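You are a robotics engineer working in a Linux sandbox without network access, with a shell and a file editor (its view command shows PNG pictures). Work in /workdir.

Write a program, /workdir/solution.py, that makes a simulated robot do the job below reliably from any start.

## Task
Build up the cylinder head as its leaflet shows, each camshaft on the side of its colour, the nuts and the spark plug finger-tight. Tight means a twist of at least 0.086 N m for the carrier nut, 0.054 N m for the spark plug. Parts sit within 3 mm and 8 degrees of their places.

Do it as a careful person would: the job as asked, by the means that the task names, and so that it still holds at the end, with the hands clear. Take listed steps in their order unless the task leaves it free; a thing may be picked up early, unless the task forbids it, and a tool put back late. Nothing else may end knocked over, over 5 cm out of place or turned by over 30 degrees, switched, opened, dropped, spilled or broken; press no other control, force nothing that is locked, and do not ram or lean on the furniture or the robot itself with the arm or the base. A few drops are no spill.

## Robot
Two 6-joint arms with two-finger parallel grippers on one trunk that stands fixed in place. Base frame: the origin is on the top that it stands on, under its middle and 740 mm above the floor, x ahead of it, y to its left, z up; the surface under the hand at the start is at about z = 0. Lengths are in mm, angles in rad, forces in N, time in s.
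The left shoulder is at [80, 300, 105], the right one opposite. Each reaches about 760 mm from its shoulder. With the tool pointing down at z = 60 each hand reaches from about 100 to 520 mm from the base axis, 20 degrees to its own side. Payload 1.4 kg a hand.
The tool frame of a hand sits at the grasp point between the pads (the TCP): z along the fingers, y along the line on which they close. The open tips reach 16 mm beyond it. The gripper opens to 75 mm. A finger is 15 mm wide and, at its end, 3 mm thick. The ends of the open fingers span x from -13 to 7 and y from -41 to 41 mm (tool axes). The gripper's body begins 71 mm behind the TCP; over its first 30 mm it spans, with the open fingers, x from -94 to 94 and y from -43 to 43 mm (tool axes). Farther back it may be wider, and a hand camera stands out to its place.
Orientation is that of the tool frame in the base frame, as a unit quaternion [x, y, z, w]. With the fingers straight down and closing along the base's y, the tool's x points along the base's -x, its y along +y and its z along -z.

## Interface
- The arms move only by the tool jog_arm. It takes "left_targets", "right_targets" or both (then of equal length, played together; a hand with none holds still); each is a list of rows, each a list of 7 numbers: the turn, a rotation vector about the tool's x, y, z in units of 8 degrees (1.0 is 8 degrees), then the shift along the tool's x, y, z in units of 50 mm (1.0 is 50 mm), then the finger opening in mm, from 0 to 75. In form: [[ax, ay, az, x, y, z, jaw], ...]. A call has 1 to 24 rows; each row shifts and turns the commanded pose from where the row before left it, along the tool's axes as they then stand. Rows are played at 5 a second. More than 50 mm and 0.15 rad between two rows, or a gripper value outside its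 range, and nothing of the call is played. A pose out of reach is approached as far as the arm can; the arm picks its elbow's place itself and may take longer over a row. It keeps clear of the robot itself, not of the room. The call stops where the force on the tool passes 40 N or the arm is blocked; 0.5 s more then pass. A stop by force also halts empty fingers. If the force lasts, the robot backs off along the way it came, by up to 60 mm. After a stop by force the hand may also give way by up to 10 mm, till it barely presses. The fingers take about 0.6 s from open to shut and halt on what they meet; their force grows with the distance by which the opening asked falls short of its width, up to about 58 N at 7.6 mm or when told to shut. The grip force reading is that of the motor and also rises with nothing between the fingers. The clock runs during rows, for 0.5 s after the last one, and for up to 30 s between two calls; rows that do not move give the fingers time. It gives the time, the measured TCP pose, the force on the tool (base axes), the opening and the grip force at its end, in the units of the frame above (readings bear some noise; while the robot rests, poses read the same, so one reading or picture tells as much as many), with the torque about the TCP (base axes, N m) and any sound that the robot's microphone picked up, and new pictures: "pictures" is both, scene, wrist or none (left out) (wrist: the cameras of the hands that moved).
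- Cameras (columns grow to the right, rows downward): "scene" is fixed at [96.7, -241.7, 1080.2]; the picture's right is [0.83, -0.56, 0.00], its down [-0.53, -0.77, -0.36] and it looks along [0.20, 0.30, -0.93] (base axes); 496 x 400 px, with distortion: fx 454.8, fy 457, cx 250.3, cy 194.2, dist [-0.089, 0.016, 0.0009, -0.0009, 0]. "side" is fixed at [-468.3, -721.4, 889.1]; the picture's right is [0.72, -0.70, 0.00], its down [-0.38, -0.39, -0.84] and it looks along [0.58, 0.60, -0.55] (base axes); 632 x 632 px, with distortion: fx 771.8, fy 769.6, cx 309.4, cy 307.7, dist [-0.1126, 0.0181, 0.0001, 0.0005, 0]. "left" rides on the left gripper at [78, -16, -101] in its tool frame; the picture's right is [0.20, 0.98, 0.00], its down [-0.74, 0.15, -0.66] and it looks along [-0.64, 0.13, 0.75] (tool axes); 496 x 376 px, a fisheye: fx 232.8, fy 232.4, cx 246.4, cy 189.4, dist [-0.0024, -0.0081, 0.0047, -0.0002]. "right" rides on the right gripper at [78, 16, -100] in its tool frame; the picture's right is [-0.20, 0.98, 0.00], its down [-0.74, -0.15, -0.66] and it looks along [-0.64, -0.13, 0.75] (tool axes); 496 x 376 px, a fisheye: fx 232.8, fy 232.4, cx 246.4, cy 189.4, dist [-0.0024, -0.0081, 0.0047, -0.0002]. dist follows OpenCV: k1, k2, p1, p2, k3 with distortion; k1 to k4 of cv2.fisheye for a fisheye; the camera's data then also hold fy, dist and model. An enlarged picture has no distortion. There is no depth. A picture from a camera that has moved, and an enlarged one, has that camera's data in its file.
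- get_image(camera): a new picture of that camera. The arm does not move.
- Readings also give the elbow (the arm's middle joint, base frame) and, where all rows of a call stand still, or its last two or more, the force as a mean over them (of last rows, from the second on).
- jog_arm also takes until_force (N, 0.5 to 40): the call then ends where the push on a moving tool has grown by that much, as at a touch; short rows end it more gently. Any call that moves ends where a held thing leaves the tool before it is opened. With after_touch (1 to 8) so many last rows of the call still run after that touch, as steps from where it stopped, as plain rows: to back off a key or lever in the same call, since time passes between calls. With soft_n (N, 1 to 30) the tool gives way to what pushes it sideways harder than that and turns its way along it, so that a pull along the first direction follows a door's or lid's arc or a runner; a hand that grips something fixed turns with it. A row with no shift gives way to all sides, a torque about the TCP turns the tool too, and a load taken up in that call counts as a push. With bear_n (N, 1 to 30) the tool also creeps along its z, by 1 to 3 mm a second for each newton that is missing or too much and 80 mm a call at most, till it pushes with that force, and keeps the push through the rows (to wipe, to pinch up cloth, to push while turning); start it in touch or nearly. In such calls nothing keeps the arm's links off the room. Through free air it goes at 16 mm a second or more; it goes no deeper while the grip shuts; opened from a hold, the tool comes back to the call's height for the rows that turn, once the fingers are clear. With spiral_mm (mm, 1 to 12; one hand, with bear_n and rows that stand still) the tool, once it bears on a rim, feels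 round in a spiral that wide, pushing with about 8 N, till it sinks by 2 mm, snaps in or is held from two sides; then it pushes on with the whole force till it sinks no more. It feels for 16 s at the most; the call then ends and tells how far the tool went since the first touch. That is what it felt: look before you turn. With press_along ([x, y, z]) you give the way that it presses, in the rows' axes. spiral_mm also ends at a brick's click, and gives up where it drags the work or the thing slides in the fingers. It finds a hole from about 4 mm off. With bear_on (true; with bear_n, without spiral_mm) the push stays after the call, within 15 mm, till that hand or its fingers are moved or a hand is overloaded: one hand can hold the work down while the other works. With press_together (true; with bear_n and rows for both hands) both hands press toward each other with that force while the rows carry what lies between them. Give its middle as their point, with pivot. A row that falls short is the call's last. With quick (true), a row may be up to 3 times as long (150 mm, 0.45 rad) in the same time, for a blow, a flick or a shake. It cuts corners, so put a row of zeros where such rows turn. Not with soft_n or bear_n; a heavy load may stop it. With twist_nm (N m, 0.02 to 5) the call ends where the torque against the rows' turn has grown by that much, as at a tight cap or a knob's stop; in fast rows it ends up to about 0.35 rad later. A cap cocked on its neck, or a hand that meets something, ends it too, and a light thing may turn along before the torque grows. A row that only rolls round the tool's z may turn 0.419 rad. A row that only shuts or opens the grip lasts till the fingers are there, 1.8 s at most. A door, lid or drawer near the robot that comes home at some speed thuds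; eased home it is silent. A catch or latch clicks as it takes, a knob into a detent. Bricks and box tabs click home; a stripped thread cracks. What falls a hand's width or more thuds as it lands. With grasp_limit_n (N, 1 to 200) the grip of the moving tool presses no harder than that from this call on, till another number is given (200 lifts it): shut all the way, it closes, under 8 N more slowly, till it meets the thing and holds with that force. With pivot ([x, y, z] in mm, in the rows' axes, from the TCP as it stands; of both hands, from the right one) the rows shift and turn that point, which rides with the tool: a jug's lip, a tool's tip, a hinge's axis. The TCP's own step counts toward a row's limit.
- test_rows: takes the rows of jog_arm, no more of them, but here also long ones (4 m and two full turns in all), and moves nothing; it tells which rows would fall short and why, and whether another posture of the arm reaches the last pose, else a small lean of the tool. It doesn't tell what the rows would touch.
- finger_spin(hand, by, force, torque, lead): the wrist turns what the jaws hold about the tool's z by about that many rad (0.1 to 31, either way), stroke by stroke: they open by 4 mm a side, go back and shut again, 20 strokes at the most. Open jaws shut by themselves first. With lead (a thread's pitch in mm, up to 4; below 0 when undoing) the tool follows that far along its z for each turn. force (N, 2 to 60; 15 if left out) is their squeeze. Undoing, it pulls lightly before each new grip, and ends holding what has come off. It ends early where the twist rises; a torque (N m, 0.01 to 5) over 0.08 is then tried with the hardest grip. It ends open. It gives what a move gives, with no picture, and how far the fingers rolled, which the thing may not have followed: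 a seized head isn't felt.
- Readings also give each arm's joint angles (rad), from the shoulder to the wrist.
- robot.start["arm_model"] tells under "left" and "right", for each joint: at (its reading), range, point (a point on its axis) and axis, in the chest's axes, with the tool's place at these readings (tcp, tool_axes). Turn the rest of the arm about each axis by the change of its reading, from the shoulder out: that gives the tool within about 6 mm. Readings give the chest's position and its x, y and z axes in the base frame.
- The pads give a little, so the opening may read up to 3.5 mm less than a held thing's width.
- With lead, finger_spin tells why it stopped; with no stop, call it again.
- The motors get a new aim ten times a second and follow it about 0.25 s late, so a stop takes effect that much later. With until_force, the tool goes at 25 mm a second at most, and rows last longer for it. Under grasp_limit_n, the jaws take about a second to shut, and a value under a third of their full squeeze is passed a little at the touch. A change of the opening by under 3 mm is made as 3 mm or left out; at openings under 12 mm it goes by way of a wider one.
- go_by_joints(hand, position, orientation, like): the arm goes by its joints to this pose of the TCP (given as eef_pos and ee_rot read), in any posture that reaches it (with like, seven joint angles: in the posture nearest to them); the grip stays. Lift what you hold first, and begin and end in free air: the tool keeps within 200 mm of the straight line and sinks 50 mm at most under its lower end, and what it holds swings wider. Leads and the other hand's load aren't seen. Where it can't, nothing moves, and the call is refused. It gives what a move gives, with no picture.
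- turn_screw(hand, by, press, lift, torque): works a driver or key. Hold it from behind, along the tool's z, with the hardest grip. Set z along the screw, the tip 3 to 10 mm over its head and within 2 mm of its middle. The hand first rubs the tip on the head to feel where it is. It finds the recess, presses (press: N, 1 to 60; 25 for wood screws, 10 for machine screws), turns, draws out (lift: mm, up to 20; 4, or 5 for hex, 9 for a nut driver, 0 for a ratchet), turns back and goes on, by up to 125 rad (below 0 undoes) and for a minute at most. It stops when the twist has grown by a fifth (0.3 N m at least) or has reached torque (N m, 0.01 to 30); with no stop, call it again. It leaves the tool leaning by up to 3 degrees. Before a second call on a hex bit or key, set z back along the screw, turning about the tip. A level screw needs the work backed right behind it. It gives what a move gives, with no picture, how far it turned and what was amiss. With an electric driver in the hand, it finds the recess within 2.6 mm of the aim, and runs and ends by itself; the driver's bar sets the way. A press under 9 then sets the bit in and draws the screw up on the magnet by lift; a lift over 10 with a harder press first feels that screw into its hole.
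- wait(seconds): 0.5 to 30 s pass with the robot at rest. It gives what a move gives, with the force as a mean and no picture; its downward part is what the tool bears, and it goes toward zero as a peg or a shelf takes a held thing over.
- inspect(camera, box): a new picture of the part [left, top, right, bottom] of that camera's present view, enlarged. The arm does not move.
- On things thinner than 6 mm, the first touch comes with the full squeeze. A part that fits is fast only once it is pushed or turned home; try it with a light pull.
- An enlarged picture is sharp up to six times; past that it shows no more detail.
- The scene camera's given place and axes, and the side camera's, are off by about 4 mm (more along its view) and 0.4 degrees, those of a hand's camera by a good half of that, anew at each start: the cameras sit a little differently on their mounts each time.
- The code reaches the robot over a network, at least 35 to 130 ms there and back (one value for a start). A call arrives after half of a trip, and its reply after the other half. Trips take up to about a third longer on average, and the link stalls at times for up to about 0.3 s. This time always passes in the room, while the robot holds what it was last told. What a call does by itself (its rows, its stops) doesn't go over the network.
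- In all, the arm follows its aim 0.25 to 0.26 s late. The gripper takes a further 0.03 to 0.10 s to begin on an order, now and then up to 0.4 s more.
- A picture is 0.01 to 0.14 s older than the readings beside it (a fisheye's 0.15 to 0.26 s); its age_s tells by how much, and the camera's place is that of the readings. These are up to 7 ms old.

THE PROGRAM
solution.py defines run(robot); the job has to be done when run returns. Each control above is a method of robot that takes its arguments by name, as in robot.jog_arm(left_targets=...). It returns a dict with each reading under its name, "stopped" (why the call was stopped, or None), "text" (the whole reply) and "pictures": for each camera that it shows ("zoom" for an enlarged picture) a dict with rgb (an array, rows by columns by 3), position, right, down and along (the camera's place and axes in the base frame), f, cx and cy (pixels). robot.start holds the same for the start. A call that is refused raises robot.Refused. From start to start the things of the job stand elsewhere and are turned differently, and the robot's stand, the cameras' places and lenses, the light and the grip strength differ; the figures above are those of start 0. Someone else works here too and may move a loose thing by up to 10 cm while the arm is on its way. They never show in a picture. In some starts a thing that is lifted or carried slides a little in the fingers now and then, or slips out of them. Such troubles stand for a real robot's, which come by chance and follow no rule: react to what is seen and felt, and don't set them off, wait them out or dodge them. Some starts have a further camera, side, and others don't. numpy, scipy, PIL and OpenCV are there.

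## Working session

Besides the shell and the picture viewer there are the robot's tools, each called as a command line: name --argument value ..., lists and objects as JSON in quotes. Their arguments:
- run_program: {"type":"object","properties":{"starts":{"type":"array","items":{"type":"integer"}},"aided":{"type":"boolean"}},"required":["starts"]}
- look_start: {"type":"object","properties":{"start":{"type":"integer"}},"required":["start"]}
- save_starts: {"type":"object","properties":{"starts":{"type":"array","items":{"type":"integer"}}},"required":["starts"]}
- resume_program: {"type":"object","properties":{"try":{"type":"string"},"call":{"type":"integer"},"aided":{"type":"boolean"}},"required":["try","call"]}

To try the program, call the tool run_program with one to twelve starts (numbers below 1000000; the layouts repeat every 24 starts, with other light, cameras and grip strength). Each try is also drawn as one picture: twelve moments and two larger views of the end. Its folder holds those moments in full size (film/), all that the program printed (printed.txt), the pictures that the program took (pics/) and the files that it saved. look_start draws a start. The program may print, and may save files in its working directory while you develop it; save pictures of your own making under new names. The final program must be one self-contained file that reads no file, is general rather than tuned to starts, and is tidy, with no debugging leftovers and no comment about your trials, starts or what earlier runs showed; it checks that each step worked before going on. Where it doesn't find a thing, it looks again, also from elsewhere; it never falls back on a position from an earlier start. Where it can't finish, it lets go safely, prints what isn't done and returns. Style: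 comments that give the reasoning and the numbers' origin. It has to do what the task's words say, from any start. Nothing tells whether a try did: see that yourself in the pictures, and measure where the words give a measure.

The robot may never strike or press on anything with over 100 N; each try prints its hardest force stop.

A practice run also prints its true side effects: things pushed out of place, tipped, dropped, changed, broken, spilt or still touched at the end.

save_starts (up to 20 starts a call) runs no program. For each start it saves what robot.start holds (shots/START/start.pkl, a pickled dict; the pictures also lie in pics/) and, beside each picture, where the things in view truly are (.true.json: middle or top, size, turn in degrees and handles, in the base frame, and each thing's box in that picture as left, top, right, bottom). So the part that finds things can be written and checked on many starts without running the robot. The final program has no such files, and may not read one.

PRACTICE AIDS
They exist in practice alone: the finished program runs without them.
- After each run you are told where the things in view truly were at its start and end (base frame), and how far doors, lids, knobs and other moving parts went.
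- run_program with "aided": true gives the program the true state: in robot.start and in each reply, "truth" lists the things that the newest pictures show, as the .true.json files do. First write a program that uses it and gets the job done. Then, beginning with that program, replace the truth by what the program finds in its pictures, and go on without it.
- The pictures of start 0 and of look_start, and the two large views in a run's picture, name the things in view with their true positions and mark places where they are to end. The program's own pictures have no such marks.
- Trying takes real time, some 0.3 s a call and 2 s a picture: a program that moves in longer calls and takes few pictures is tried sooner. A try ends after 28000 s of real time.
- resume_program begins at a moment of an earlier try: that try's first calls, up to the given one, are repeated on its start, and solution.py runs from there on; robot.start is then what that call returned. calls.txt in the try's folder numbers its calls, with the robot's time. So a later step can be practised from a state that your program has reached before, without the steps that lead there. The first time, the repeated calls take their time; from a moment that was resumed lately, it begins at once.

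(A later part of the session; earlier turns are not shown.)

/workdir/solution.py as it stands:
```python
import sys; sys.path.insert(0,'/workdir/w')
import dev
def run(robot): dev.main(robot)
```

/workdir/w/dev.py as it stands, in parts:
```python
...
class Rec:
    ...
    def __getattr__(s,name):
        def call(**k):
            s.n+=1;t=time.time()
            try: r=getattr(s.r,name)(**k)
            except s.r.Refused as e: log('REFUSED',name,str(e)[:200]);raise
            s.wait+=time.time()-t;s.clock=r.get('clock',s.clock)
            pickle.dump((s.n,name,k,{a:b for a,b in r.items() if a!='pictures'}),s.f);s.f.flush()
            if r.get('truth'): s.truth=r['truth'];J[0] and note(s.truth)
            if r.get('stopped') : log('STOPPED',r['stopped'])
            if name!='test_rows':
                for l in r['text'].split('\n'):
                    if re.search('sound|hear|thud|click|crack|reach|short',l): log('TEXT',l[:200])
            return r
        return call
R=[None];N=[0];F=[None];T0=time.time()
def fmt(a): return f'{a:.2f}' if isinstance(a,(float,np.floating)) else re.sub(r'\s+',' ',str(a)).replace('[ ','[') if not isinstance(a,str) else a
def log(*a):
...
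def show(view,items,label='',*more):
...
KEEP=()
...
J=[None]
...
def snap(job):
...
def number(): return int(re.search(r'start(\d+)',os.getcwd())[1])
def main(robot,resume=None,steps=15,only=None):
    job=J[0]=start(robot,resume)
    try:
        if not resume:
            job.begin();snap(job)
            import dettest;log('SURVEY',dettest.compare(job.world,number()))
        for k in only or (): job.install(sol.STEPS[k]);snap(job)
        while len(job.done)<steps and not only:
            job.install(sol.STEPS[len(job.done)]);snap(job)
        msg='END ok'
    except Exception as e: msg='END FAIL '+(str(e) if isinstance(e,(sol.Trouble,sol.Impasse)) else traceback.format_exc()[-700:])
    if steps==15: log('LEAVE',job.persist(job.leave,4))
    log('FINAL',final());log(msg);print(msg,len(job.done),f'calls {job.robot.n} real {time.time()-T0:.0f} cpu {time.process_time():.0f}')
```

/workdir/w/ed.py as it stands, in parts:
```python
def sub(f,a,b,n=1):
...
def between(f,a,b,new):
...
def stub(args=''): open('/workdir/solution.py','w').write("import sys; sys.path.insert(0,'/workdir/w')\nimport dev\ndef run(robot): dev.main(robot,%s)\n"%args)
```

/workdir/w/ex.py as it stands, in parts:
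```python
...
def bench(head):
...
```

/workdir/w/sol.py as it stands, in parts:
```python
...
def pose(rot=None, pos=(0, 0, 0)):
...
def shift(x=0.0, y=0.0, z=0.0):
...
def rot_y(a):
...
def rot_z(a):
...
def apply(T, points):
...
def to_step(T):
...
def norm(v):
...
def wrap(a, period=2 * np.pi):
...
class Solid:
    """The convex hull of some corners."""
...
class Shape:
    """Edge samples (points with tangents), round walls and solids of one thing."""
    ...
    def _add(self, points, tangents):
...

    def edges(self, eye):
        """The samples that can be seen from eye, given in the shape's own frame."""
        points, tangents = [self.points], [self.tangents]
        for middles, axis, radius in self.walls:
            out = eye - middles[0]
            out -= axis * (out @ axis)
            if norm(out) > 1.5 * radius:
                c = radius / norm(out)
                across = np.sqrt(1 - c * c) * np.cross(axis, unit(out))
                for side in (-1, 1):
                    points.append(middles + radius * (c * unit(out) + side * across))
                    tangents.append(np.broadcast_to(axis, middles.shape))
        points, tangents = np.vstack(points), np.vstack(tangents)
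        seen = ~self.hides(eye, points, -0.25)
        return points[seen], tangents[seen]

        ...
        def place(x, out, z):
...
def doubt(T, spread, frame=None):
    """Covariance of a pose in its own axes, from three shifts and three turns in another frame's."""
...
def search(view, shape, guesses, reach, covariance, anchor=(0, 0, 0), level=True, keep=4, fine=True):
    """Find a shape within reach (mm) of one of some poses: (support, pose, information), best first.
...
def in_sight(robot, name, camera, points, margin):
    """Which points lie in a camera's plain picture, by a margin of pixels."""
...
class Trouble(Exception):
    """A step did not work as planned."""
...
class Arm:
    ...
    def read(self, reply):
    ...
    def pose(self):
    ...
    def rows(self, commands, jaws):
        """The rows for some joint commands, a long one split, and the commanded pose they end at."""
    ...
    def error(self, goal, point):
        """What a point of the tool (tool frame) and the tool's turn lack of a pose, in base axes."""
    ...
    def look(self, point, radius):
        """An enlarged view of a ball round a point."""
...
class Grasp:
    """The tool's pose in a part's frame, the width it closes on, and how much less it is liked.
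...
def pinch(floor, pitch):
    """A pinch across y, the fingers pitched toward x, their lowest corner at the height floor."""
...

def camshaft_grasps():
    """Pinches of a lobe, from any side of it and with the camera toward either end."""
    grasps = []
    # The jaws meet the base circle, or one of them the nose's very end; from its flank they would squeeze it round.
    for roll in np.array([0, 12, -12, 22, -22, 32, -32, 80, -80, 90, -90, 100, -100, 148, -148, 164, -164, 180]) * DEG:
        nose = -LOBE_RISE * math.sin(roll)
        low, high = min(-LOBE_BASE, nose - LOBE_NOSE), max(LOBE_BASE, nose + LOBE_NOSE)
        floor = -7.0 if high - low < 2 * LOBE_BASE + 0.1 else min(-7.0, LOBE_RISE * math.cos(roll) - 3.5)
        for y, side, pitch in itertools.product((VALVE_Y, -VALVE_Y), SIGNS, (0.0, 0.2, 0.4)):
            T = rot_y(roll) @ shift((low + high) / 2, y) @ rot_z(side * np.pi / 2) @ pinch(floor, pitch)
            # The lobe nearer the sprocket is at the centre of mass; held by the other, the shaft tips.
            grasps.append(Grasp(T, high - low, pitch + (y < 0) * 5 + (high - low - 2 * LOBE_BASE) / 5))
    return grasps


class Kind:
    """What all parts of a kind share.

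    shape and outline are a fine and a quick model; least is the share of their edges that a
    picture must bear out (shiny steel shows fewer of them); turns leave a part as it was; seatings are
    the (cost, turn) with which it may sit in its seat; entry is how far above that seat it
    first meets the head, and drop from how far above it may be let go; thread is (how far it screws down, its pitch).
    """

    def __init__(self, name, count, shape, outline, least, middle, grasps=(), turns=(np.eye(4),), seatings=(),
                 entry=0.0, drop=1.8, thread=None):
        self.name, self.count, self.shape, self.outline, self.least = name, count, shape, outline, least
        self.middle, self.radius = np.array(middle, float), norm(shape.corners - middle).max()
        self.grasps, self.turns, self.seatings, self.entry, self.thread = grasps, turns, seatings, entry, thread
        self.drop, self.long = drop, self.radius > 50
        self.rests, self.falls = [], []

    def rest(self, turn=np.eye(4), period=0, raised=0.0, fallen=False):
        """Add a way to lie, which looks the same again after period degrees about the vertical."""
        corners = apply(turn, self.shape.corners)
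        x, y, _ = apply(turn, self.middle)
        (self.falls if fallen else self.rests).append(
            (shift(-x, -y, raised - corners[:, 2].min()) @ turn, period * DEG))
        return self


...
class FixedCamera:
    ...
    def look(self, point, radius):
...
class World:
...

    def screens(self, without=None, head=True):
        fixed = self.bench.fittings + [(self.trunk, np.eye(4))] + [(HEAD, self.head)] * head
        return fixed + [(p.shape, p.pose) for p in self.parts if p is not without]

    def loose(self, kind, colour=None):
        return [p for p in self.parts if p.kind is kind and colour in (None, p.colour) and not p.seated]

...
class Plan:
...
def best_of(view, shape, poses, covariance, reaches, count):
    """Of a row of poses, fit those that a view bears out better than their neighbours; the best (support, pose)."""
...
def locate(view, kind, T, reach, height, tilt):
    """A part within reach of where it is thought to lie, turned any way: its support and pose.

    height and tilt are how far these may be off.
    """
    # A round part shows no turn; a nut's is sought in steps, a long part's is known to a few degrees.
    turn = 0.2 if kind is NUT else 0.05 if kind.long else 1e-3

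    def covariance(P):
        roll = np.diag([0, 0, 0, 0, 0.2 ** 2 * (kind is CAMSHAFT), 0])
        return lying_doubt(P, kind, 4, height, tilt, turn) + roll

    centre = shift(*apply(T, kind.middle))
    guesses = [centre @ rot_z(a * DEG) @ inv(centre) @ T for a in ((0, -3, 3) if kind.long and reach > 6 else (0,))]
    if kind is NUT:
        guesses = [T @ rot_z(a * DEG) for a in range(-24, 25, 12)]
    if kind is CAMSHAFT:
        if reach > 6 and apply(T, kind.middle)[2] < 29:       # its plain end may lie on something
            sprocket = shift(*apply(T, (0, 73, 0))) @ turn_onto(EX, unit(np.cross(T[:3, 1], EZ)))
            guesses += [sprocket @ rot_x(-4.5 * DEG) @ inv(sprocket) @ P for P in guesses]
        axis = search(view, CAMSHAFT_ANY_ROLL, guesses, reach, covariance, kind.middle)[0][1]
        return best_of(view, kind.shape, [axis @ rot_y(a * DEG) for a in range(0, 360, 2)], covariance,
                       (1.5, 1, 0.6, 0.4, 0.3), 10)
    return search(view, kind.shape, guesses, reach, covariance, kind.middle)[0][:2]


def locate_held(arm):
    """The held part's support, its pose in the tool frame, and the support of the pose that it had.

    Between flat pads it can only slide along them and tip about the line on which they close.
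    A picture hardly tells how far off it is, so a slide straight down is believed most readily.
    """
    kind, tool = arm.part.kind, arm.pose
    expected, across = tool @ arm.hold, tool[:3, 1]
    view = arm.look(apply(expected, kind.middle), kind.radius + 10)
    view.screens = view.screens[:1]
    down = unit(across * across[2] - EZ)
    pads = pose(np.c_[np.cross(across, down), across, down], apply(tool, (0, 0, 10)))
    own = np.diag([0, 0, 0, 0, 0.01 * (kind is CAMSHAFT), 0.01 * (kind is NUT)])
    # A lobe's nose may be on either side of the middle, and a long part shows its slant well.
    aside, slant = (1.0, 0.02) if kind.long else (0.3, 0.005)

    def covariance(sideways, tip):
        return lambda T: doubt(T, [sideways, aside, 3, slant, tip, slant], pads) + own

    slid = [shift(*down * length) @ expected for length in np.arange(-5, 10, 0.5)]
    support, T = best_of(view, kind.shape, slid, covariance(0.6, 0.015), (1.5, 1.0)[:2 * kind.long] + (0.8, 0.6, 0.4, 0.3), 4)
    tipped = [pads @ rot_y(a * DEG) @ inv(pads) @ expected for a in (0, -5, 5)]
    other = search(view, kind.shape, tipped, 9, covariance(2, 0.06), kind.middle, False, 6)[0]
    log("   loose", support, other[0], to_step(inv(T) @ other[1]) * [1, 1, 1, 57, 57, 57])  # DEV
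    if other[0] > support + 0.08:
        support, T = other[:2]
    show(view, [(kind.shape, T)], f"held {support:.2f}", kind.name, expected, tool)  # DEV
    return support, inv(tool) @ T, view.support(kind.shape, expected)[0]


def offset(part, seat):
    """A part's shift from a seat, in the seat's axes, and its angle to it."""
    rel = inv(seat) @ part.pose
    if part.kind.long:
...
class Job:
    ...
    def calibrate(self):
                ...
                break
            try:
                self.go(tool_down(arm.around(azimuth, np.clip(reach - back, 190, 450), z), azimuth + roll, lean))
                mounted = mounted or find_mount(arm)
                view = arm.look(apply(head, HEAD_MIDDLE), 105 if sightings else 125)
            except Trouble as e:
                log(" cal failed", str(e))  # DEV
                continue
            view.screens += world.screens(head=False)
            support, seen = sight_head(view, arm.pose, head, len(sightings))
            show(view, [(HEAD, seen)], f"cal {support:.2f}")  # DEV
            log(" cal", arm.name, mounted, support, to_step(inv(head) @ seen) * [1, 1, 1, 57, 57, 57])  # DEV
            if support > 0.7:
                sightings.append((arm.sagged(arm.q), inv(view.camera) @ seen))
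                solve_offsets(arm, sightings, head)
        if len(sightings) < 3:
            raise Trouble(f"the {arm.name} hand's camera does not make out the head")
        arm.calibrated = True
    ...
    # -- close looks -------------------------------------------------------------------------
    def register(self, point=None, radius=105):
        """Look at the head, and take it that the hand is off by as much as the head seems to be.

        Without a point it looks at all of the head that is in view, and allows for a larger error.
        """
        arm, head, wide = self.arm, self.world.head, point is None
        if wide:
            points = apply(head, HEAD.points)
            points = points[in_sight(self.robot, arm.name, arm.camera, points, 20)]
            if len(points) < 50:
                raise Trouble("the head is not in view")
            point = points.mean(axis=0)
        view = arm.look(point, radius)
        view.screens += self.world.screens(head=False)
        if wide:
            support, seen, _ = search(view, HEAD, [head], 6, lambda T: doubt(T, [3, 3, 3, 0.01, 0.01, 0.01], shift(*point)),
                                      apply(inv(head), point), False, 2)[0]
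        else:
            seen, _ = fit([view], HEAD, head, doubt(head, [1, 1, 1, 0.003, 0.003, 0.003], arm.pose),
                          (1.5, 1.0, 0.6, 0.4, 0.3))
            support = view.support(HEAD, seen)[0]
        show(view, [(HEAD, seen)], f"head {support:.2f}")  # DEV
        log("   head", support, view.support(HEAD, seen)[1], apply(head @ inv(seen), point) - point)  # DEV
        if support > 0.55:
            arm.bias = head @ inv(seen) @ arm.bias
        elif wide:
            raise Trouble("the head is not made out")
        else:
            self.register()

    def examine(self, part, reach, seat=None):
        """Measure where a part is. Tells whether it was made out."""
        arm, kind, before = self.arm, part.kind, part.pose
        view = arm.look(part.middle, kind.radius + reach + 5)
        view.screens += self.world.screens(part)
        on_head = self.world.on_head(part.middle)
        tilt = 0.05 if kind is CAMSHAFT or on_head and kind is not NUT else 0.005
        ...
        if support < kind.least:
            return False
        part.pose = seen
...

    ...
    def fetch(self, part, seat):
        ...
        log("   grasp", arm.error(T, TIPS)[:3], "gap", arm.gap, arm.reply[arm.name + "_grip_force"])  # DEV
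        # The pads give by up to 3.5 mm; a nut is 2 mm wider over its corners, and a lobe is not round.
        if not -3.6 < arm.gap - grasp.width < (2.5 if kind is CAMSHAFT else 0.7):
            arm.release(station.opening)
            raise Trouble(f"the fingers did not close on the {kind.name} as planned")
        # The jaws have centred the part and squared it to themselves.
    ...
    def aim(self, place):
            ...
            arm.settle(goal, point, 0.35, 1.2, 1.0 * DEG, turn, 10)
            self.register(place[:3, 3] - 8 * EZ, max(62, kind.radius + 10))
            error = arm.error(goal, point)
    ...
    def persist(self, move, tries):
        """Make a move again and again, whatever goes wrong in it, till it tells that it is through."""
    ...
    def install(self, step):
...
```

```bash
cd /workdir/w; ./E <<'EOF'
sub('20','''    def edges(self, eye):
''','''    def joined(self, other, T):
        """A new shape: this one, and fixed to it another that has no round walls."""
        s = Shape(self.spacing)
        s._add(self.points, self.tangents)
        s._add(apply(T, other.points), other.tangents @ T[:3, :3].T)
        s.walls, s.solids = self.walls, self.solids + [Solid(apply(T, solid.corners)) for solid in other.solids]
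        return s

    def edges(self, eye):
''')
sub('65','''    def loose(self, kind, colour=None):
''','''    def landmark(self, bare):
        """The shape that tells where the head is, and what may hide it.

        The carriers cover most of the head's top, so they count as part of it; but they have half a
        millimetre of play, so for an aim it is taken bare.
        """
        shape, screens = HEAD, self.bench.fittings + [(self.trunk, np.eye(4))]
        for part in self.parts:
            if part.kind is CARRIER and part.seated and not bare:
                shape = shape.joined(CARRIER.outline, inv(self.head) @ part.pose)
            else:
                screens.append((part.shape, part.pose))
        return shape, screens

    def loose(self, kind, colour=None):
''')
sub('65','''    def screens(self, without=None, head=True):
        fixed = self.bench.fittings + [(self.trunk, np.eye(4))] + [(HEAD, self.head)] * head
''','''    def screens(self, without=None):
        fixed = self.bench.fittings + [(self.trunk, np.eye(4)), (HEAD, self.head)]
''')
sub('80','''            view.screens += world.screens(head=False)
''','''            view.screens += world.landmark(bare=True)[1]
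''')
between('80','    def register(self','    def examine(','''    def register(self, point=None, radius=105, bare=False):
        """Look at the head, and take it that the hand is off by as much as the head seems to be.

        Without a point it looks at all of the head that is in view, and allows for a larger error.
        """
        arm, head, wide = self.arm, self.world.head, point is None
        shape, screens = self.world.landmark(bare)
        if wide:
            points = apply(head, HEAD.points)
            points = points[in_sight(self.robot, arm.name, arm.camera, points, 20)]
            if len(points) < 50:
                raise Trouble("the head is not in view")
            point = points.mean(axis=0)
        view = arm.look(point, radius)
        view.screens += screens
        if wide:
            support, seen, _ = search(view, shape, [head], 6, lambda T: doubt(T, [3, 3, 3, 0.01, 0.01, 0.01], shift(*point)),
                                      apply(inv(head), point), False, 2)[0]
        else:
            seen, _ = fit([view], shape, head, doubt(head, [1, 1, 1, 0.003, 0.003, 0.003], arm.pose),
                          (1.5, 1.0, 0.6, 0.4, 0.3))
            support = view.support(shape, seen)[0]
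        show(view, [(shape, seen)], f"head {support:.2f}")  # DEV
        log("   head", support, view.support(shape, seen)[1], apply(head @ inv(seen), point) - point)  # DEV
        if support > 0.55:
            arm.bias = head @ inv(seen) @ arm.bias
        elif wide:
            raise Trouble("the head is not made out")
        else:
            self.register()

''')
sub('80','''self.register(place[:3, 3] - 8 * EZ, max(62, kind.radius + 10))''','''self.register(place[:3, 3] - 8 * EZ, max(62, kind.radius + 10), bare=True)''')
sub('75','''    return search(view, kind.shape, guesses, reach, covariance, kind.middle)[0][:2]
''','''    best = search(view, kind.shape, guesses, reach, covariance, kind.middle)[0]
    if best[0] < 0.72:                            # the hand may be farther off in height than is usual
        guesses = [shift(z=z) @ P for P in guesses for z in (-6, 6)]
        other = search(view, kind.shape, guesses, reach + 4, covariance, kind.middle)[0]
        best = other if other[0] > best[0] + 0.08 else best
    return best[:2]
''')
EOF
grep -n "head=False" ../src/*.py; grep -B2 -A8 "fingers landed on something by the dowel" ../runs/038_*/log.txt | cut -c1-170 | head -60
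```

```text
../runs/038_start1/log.txt-430    part 0.79 [3.13 -4.79 1.59] [0.09 -0.01 0. ] | T [138. -251. 12.] off [-2.5 5.1 -1.5] tilt 0/0
../runs/038_start1/log.txt-440    part 0.90 [-1.24 1.79 0.26] [-0.11 -0.03 0. ] | T [138. -251. 12.] off [-1.3 3.3 -0.2] tilt 0/0
../runs/038_start1/log.txt:455 TROUBLE the fingers landed on something by the dowel
../runs/038_start1/log.txt-456  fetch dowel [502. -178. 12.] right grasp 3 2.30 9.72
../runs/038_start1/log.txt-464    part 0.67 [-5.5 4.54 -0.24] [0.05 0.06 0. ] | T [138. -251. 12.] off [4.2 -1.2 0.3] tilt 0/0
../runs/038_start1/log.txt-464  fetch dowel [496. -174. 12.] right grasp 3 2.02 9.44
../runs/038_start1/log.txt-467    part 0.64 [-1. -0.5 -0.31] [0.03 0.05 -0. ] | T [138. -251. 12.] off [5.2 -0.7 0.3] tilt 0/0
../runs/038_start1/log.txt-470    part 0.86 [3.03 1.08 -2.06] [-0.08 0.06 -0. ] | T [138. -251. 12.] off [2.2 -1.8 2.1] tilt 0/0
../runs/038_start1/log.txt-476    grasp [-0.54 -0.2 0.54] gap 8.40 57.00
../runs/038_start1/log.txt-477    load [0. 0. 0. 0. 0. 0.]
../runs/038_start1/log.txt-478    loose 0.93 0.92 [0.93 -0.13 -0.27 -0.06 -0.56 -0.01]
--
../runs/038_start12/log.txt-528    part 0.87 [0.41 1.14 -0.76] [-0.09 -0.05 0. ] | T [121. -72. 12.] off [-0.7 -1.1 0.9] tilt 0/0
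../runs/038_start12/log.txt-538    part 0.93 [0.05 0.79 0.26] [-0.06 0.03 0. ] | T [121. -72. 12.] off [-0.8 -1.9 -0.1] tilt 0/0
../runs/038_start12/log.txt:542 TROUBLE the fingers landed on something by the dowel
../runs/038_start12/log.txt-545  fetch dowel [484. 308. 12.] left grasp 0 1.73 3.86
../runs/038_start12/log.txt-548    part 0.86 [-0.32 -2.1 -0.78] [-0.04 -0.09 0. ] | T [121. -72. 12.] off [-0.5 0.2 0.9] tilt 0/0
../runs/038_start12/log.txt-552    part 0.97 [-0.05 0.25 -0.36] [-0.04 0.06 0. ] | T [121. -72. 12.] off [-0.4 -0. 0.5] tilt 0/0
../runs/038_start12/log.txt-556    grasp [0.45 0.25 0.07] gap 8.40 50.30
../runs/038_start12/log.txt-557    load [0. 0. 0. 0. 0. 0.]
../runs/038_start12/log.txt-558    loose 0.94 0.94 [0.2 0.05 -0.31 -0.03 0.27 0. ]
../runs/038_start12/log.txt-558    held 0.94 0.23 8.40 [-0.17 0.23 -0.88 -0.04 -0.19 0. ] | T [122. -72. 29.] off [-0.1 0.3 -0.9] tilt 0/0
../runs/038_start12/log.txt-558  deliver seat 2.51 0.00 -0.01
--
../runs/038_start21/log.txt-484    part 0.80 [-0.87 4.5 -3.43] [-0.02 0.01 0. ] | T [237. -244. 12.] off [-1.7 -4.5 4.3] tilt 0/0
../runs/038_start21/log.txt-487    part 0.89 [4.2 -2.07 -2.18] [-0.08 0.07 -0. ] | T [237. -244. 12.] off [-5.9 -2.4 3.1] tilt 0/0
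../runs/038_start21/log.txt:496 TROUBLE the fingers landed on something by the dowel
../runs/038_start21/log.txt-497  fetch dowel [607. -170. 12.] right grasp 4 4.51 12.20
../runs/038_start21/log.txt-500    part 0.56 [-3.31 -7.29 -3. ] [-0.05 -0.07 -0. ] | T [237. -244. 12.] off [-2.6 4.9 3.9] tilt 0/0
../runs/038_start21/log.txt-500 TROUBLE the dowel is not where it was
../runs/038_start21/log.txt-508  look left [603. -192. 12.] 53.49
../runs/038_start21/log.txt-508  found dowel brass [603. -174. 12.] 0.87
../runs/038_start21/log.txt-508  fetch dowel [603. -174. 12.] right grasp 3 4.25 11.59
../runs/038_start21/log.txt-516    part 0.65 [-1.46 6.24 -2.83] [-0.05 -0.01 0. ] | T [237. -244. 12.] off [-0.5 -5.1 3.7] tilt 0/0
../runs/038_start21/log.txt-518    part 0.84 [3.39 -3.74 -2.94] [-0.04 -0.04 -0. ] | T [237. -244. 12.] off [-3.9 -1.4 3.8] tilt 0/0
../runs/038_start21/log.txt:530 TROUBLE the fingers landed on something by the dowel
../runs/038_start21/log.txt-531  fetch dowel [605. -171. 12.] right grasp 3 5.40 12.56
../runs/038_start21/log.txt-534    part 0.58 [-4.43 -1.51 -2.58] [-0.01 -0.08 -0. ] | T [237. -244. 12.] off [0.6 0.1 3.5] tilt 0/0
../runs/038_start21/log.txt-534 TROUBLE the dowel is not where it was
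../runs/038_start21/log.txt-543  look left [603. -192. 12.] 53.63
../runs/038_start21/log.txt-543  found dowel brass [603. -173. 12.] 0.86
../runs/038_start21/log.txt-543  fetch dowel [603. -173. 12.] right grasp 3 5.86 13.20
../runs/038_start21/log.txt-551    part 0.68 [-0.71 4. -3.05] [-0.01 -0.04 -0. ] | T [237. -244. 12.] off [-1.3 -3.5 4. ] tilt 0/0
../runs/038_start21/log.txt-555    part 0.82 [2.38 -2.18 -2.53] [-0.07 -0.02 0. ] | T [237. -244. 12.] off [-3.7 -1.3 3.4] tilt 0/0
```

```bash
cd /workdir/w; ./E <<'EOF'
between('55','def camshaft_grasps','class Kind:','''def camshaft_grasps():
    """Pinches of a lobe, from any side of it and with the camera toward either end."""
    grasps = []
    # The jaws meet the base circle, or one of them the nose's very end. From its flank they may squeeze it round.
    plain, flanks = (0, 12, 22, 32, 80, 90, 100, 148, 164, 180), (46, 62, 115, 130)
    for angle in sorted({wrap(side * angle, 360) for angle in plain + flanks for side in SIGNS}):
        roll = angle * DEG
        nose = -LOBE_RISE * math.sin(roll)
        low, high = min(-LOBE_BASE, nose - LOBE_NOSE), max(LOBE_BASE, nose + LOBE_NOSE)
        floor = -7.0 if high - low < 2 * LOBE_BASE + 0.1 else min(-7.0, LOBE_RISE * math.cos(roll) - 3.5)
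        for y, side, pitch in itertools.product((VALVE_Y, -VALVE_Y), SIGNS, (0.0, 0.2, 0.4)):
            T = rot_y(roll) @ shift((low + high) / 2, y) @ rot_z(side * np.pi / 2) @ pinch(floor, pitch)
            # The lobe nearer the sprocket is at the centre of mass; held by the other, the shaft tips.
            cost = pitch + (y < 0) * 5 + (high - low - 2 * LOBE_BASE) / 5 + 6 * (abs(angle) in flanks)
            grasps.append(Grasp(T, high - low, cost))
    return grasps


''')
sub('80','''        # The pads give by up to 3.5 mm; a nut is 2 mm wider over its corners, and a lobe is not round.
        if not -3.6 < arm.gap - grasp.width < (2.5 if kind is CAMSHAFT else 0.7):
''','''        # The pads give by up to 3.5 mm; a nut is 2 mm wider over its corners, and a lobe is not round.
        least, most = (2 * LOBE_BASE, grasp.width + 2.5) if kind is CAMSHAFT else (grasp.width, grasp.width + 0.7)
        if not least - 3.6 < arm.gap < most:
''')
sub('75','''    if other[0] > support + 0.08:
        support, T = other[:2]
''','''    if other[0] > support + 0.08:
        support, T = other[:2]
    if kind is CAMSHAFT:                          # the jaws may have squeezed it round
        other = best_of(view, kind.shape, [T @ rot_y(a * DEG) for a in range(-40, 41, 2)], covariance(0.6, 0.015),
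                        (1.5, 1, 0.6, 0.4, 0.3), 4)
        log("   rolled", support, other[0], to_step(inv(T) @ other[1])[4] / DEG)  # DEV
        if other[0] > support + 0.04:
            support, T = other
''')
EOF
python - <<'EOF'
import re
s=open('/workdir/w/dev.py').read()
s=s.replace('''            s.n+=1;t=time.time()
            try: r=getattr(s.r,name)(**k)
''','''            s.n+=1;t=time.time();cut=name=='jog_arm' and inject(k)
            try:
                r=getattr(s.r,name)(**k)
                if cut: r=dict(r);r['stopped']='the held thing left the tool (injected)'
''')
s=s.replace('''R=[None];N=[0]''','''DROP={};_D={'part':None,'left':0,'done':set()}
def inject(k):
    """practice only: open the jaws part way through a carry"""
    job=J[0];arm=job and job.arm
    if not arm or not arm.part or arm.part.kind.name not in DROP: return False
    key=(arm.part.kind.name,len([p for p in job.world.parts if p.seated]))
    if key in _D['done']: return False
    if _D['part']!=key:
        rng=np.random.default_rng([number(),SEED,key[1]]);_D['part']=key;_D['left']=rng.uniform(*DROP[key[0]])
    name=arm.name+'_targets';rows=k[name]
    for j,row in enumerate(rows):
        _D['left']-=50*np.linalg.norm(row[3:6])
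        if _D['left']<0:
            _D['done'].add(key);more=rows[j+1:j+2]
            k[name]=(rows[:j+1]+[[*r[:6],60.] for r in more]+[[0]*6+[60.]]*2+[[0]*6+[0.]]*2)[-24:] if j<19 else rows[:j-4]+[[0]*6+[60.]]*2+[[0]*6+[0.]]*2
            log('INJECT',key,arm.pose[:3,3]);return True
    return False
SEED=0
R=[None];N=[0]''')
s=s.replace("def main(robot,resume=None,steps=15,only=None):\n","def main(robot,resume=None,steps=15,only=None,drop={},seed=0,keep=()):\n    global SEED,KEEP\n    DROP.update(drop);SEED=seed;KEEP=keep or KEEP\n")
s=s.replace("        for k in only or (): job.install(sol.STEPS[k]);snap(job)\n","""        for k in only or ():
            try: job.install(sol.STEPS[k])
            except sol.Impasse as e: log('IMPASSE',str(e));print('IMPASSE',k,str(e)[:80]);job.persist(job.leave,4);break
            snap(job)
""")
open('/workdir/w/dev.py','w').write(s)
EOF
./P <<'EOF'
print(len(CAMSHAFT.grasps))
from ed import stub
stub("only=(7,8),drop={'camshaft':(25,330)},keep=('find','part')")
EOF
cat ../solution.py; df -h /workdir | tail -1; du -sh ../runs
```

```text
312
import sys; sys.path.insert(0,'/workdir/w')
import dev
def run(robot): dev.main(robot,only=(7,8),drop={'camshaft':(25,330)},keep=('find','part'))
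/dev/vda        252G  6.7G   75G   9% /
5.2G	../runs
```

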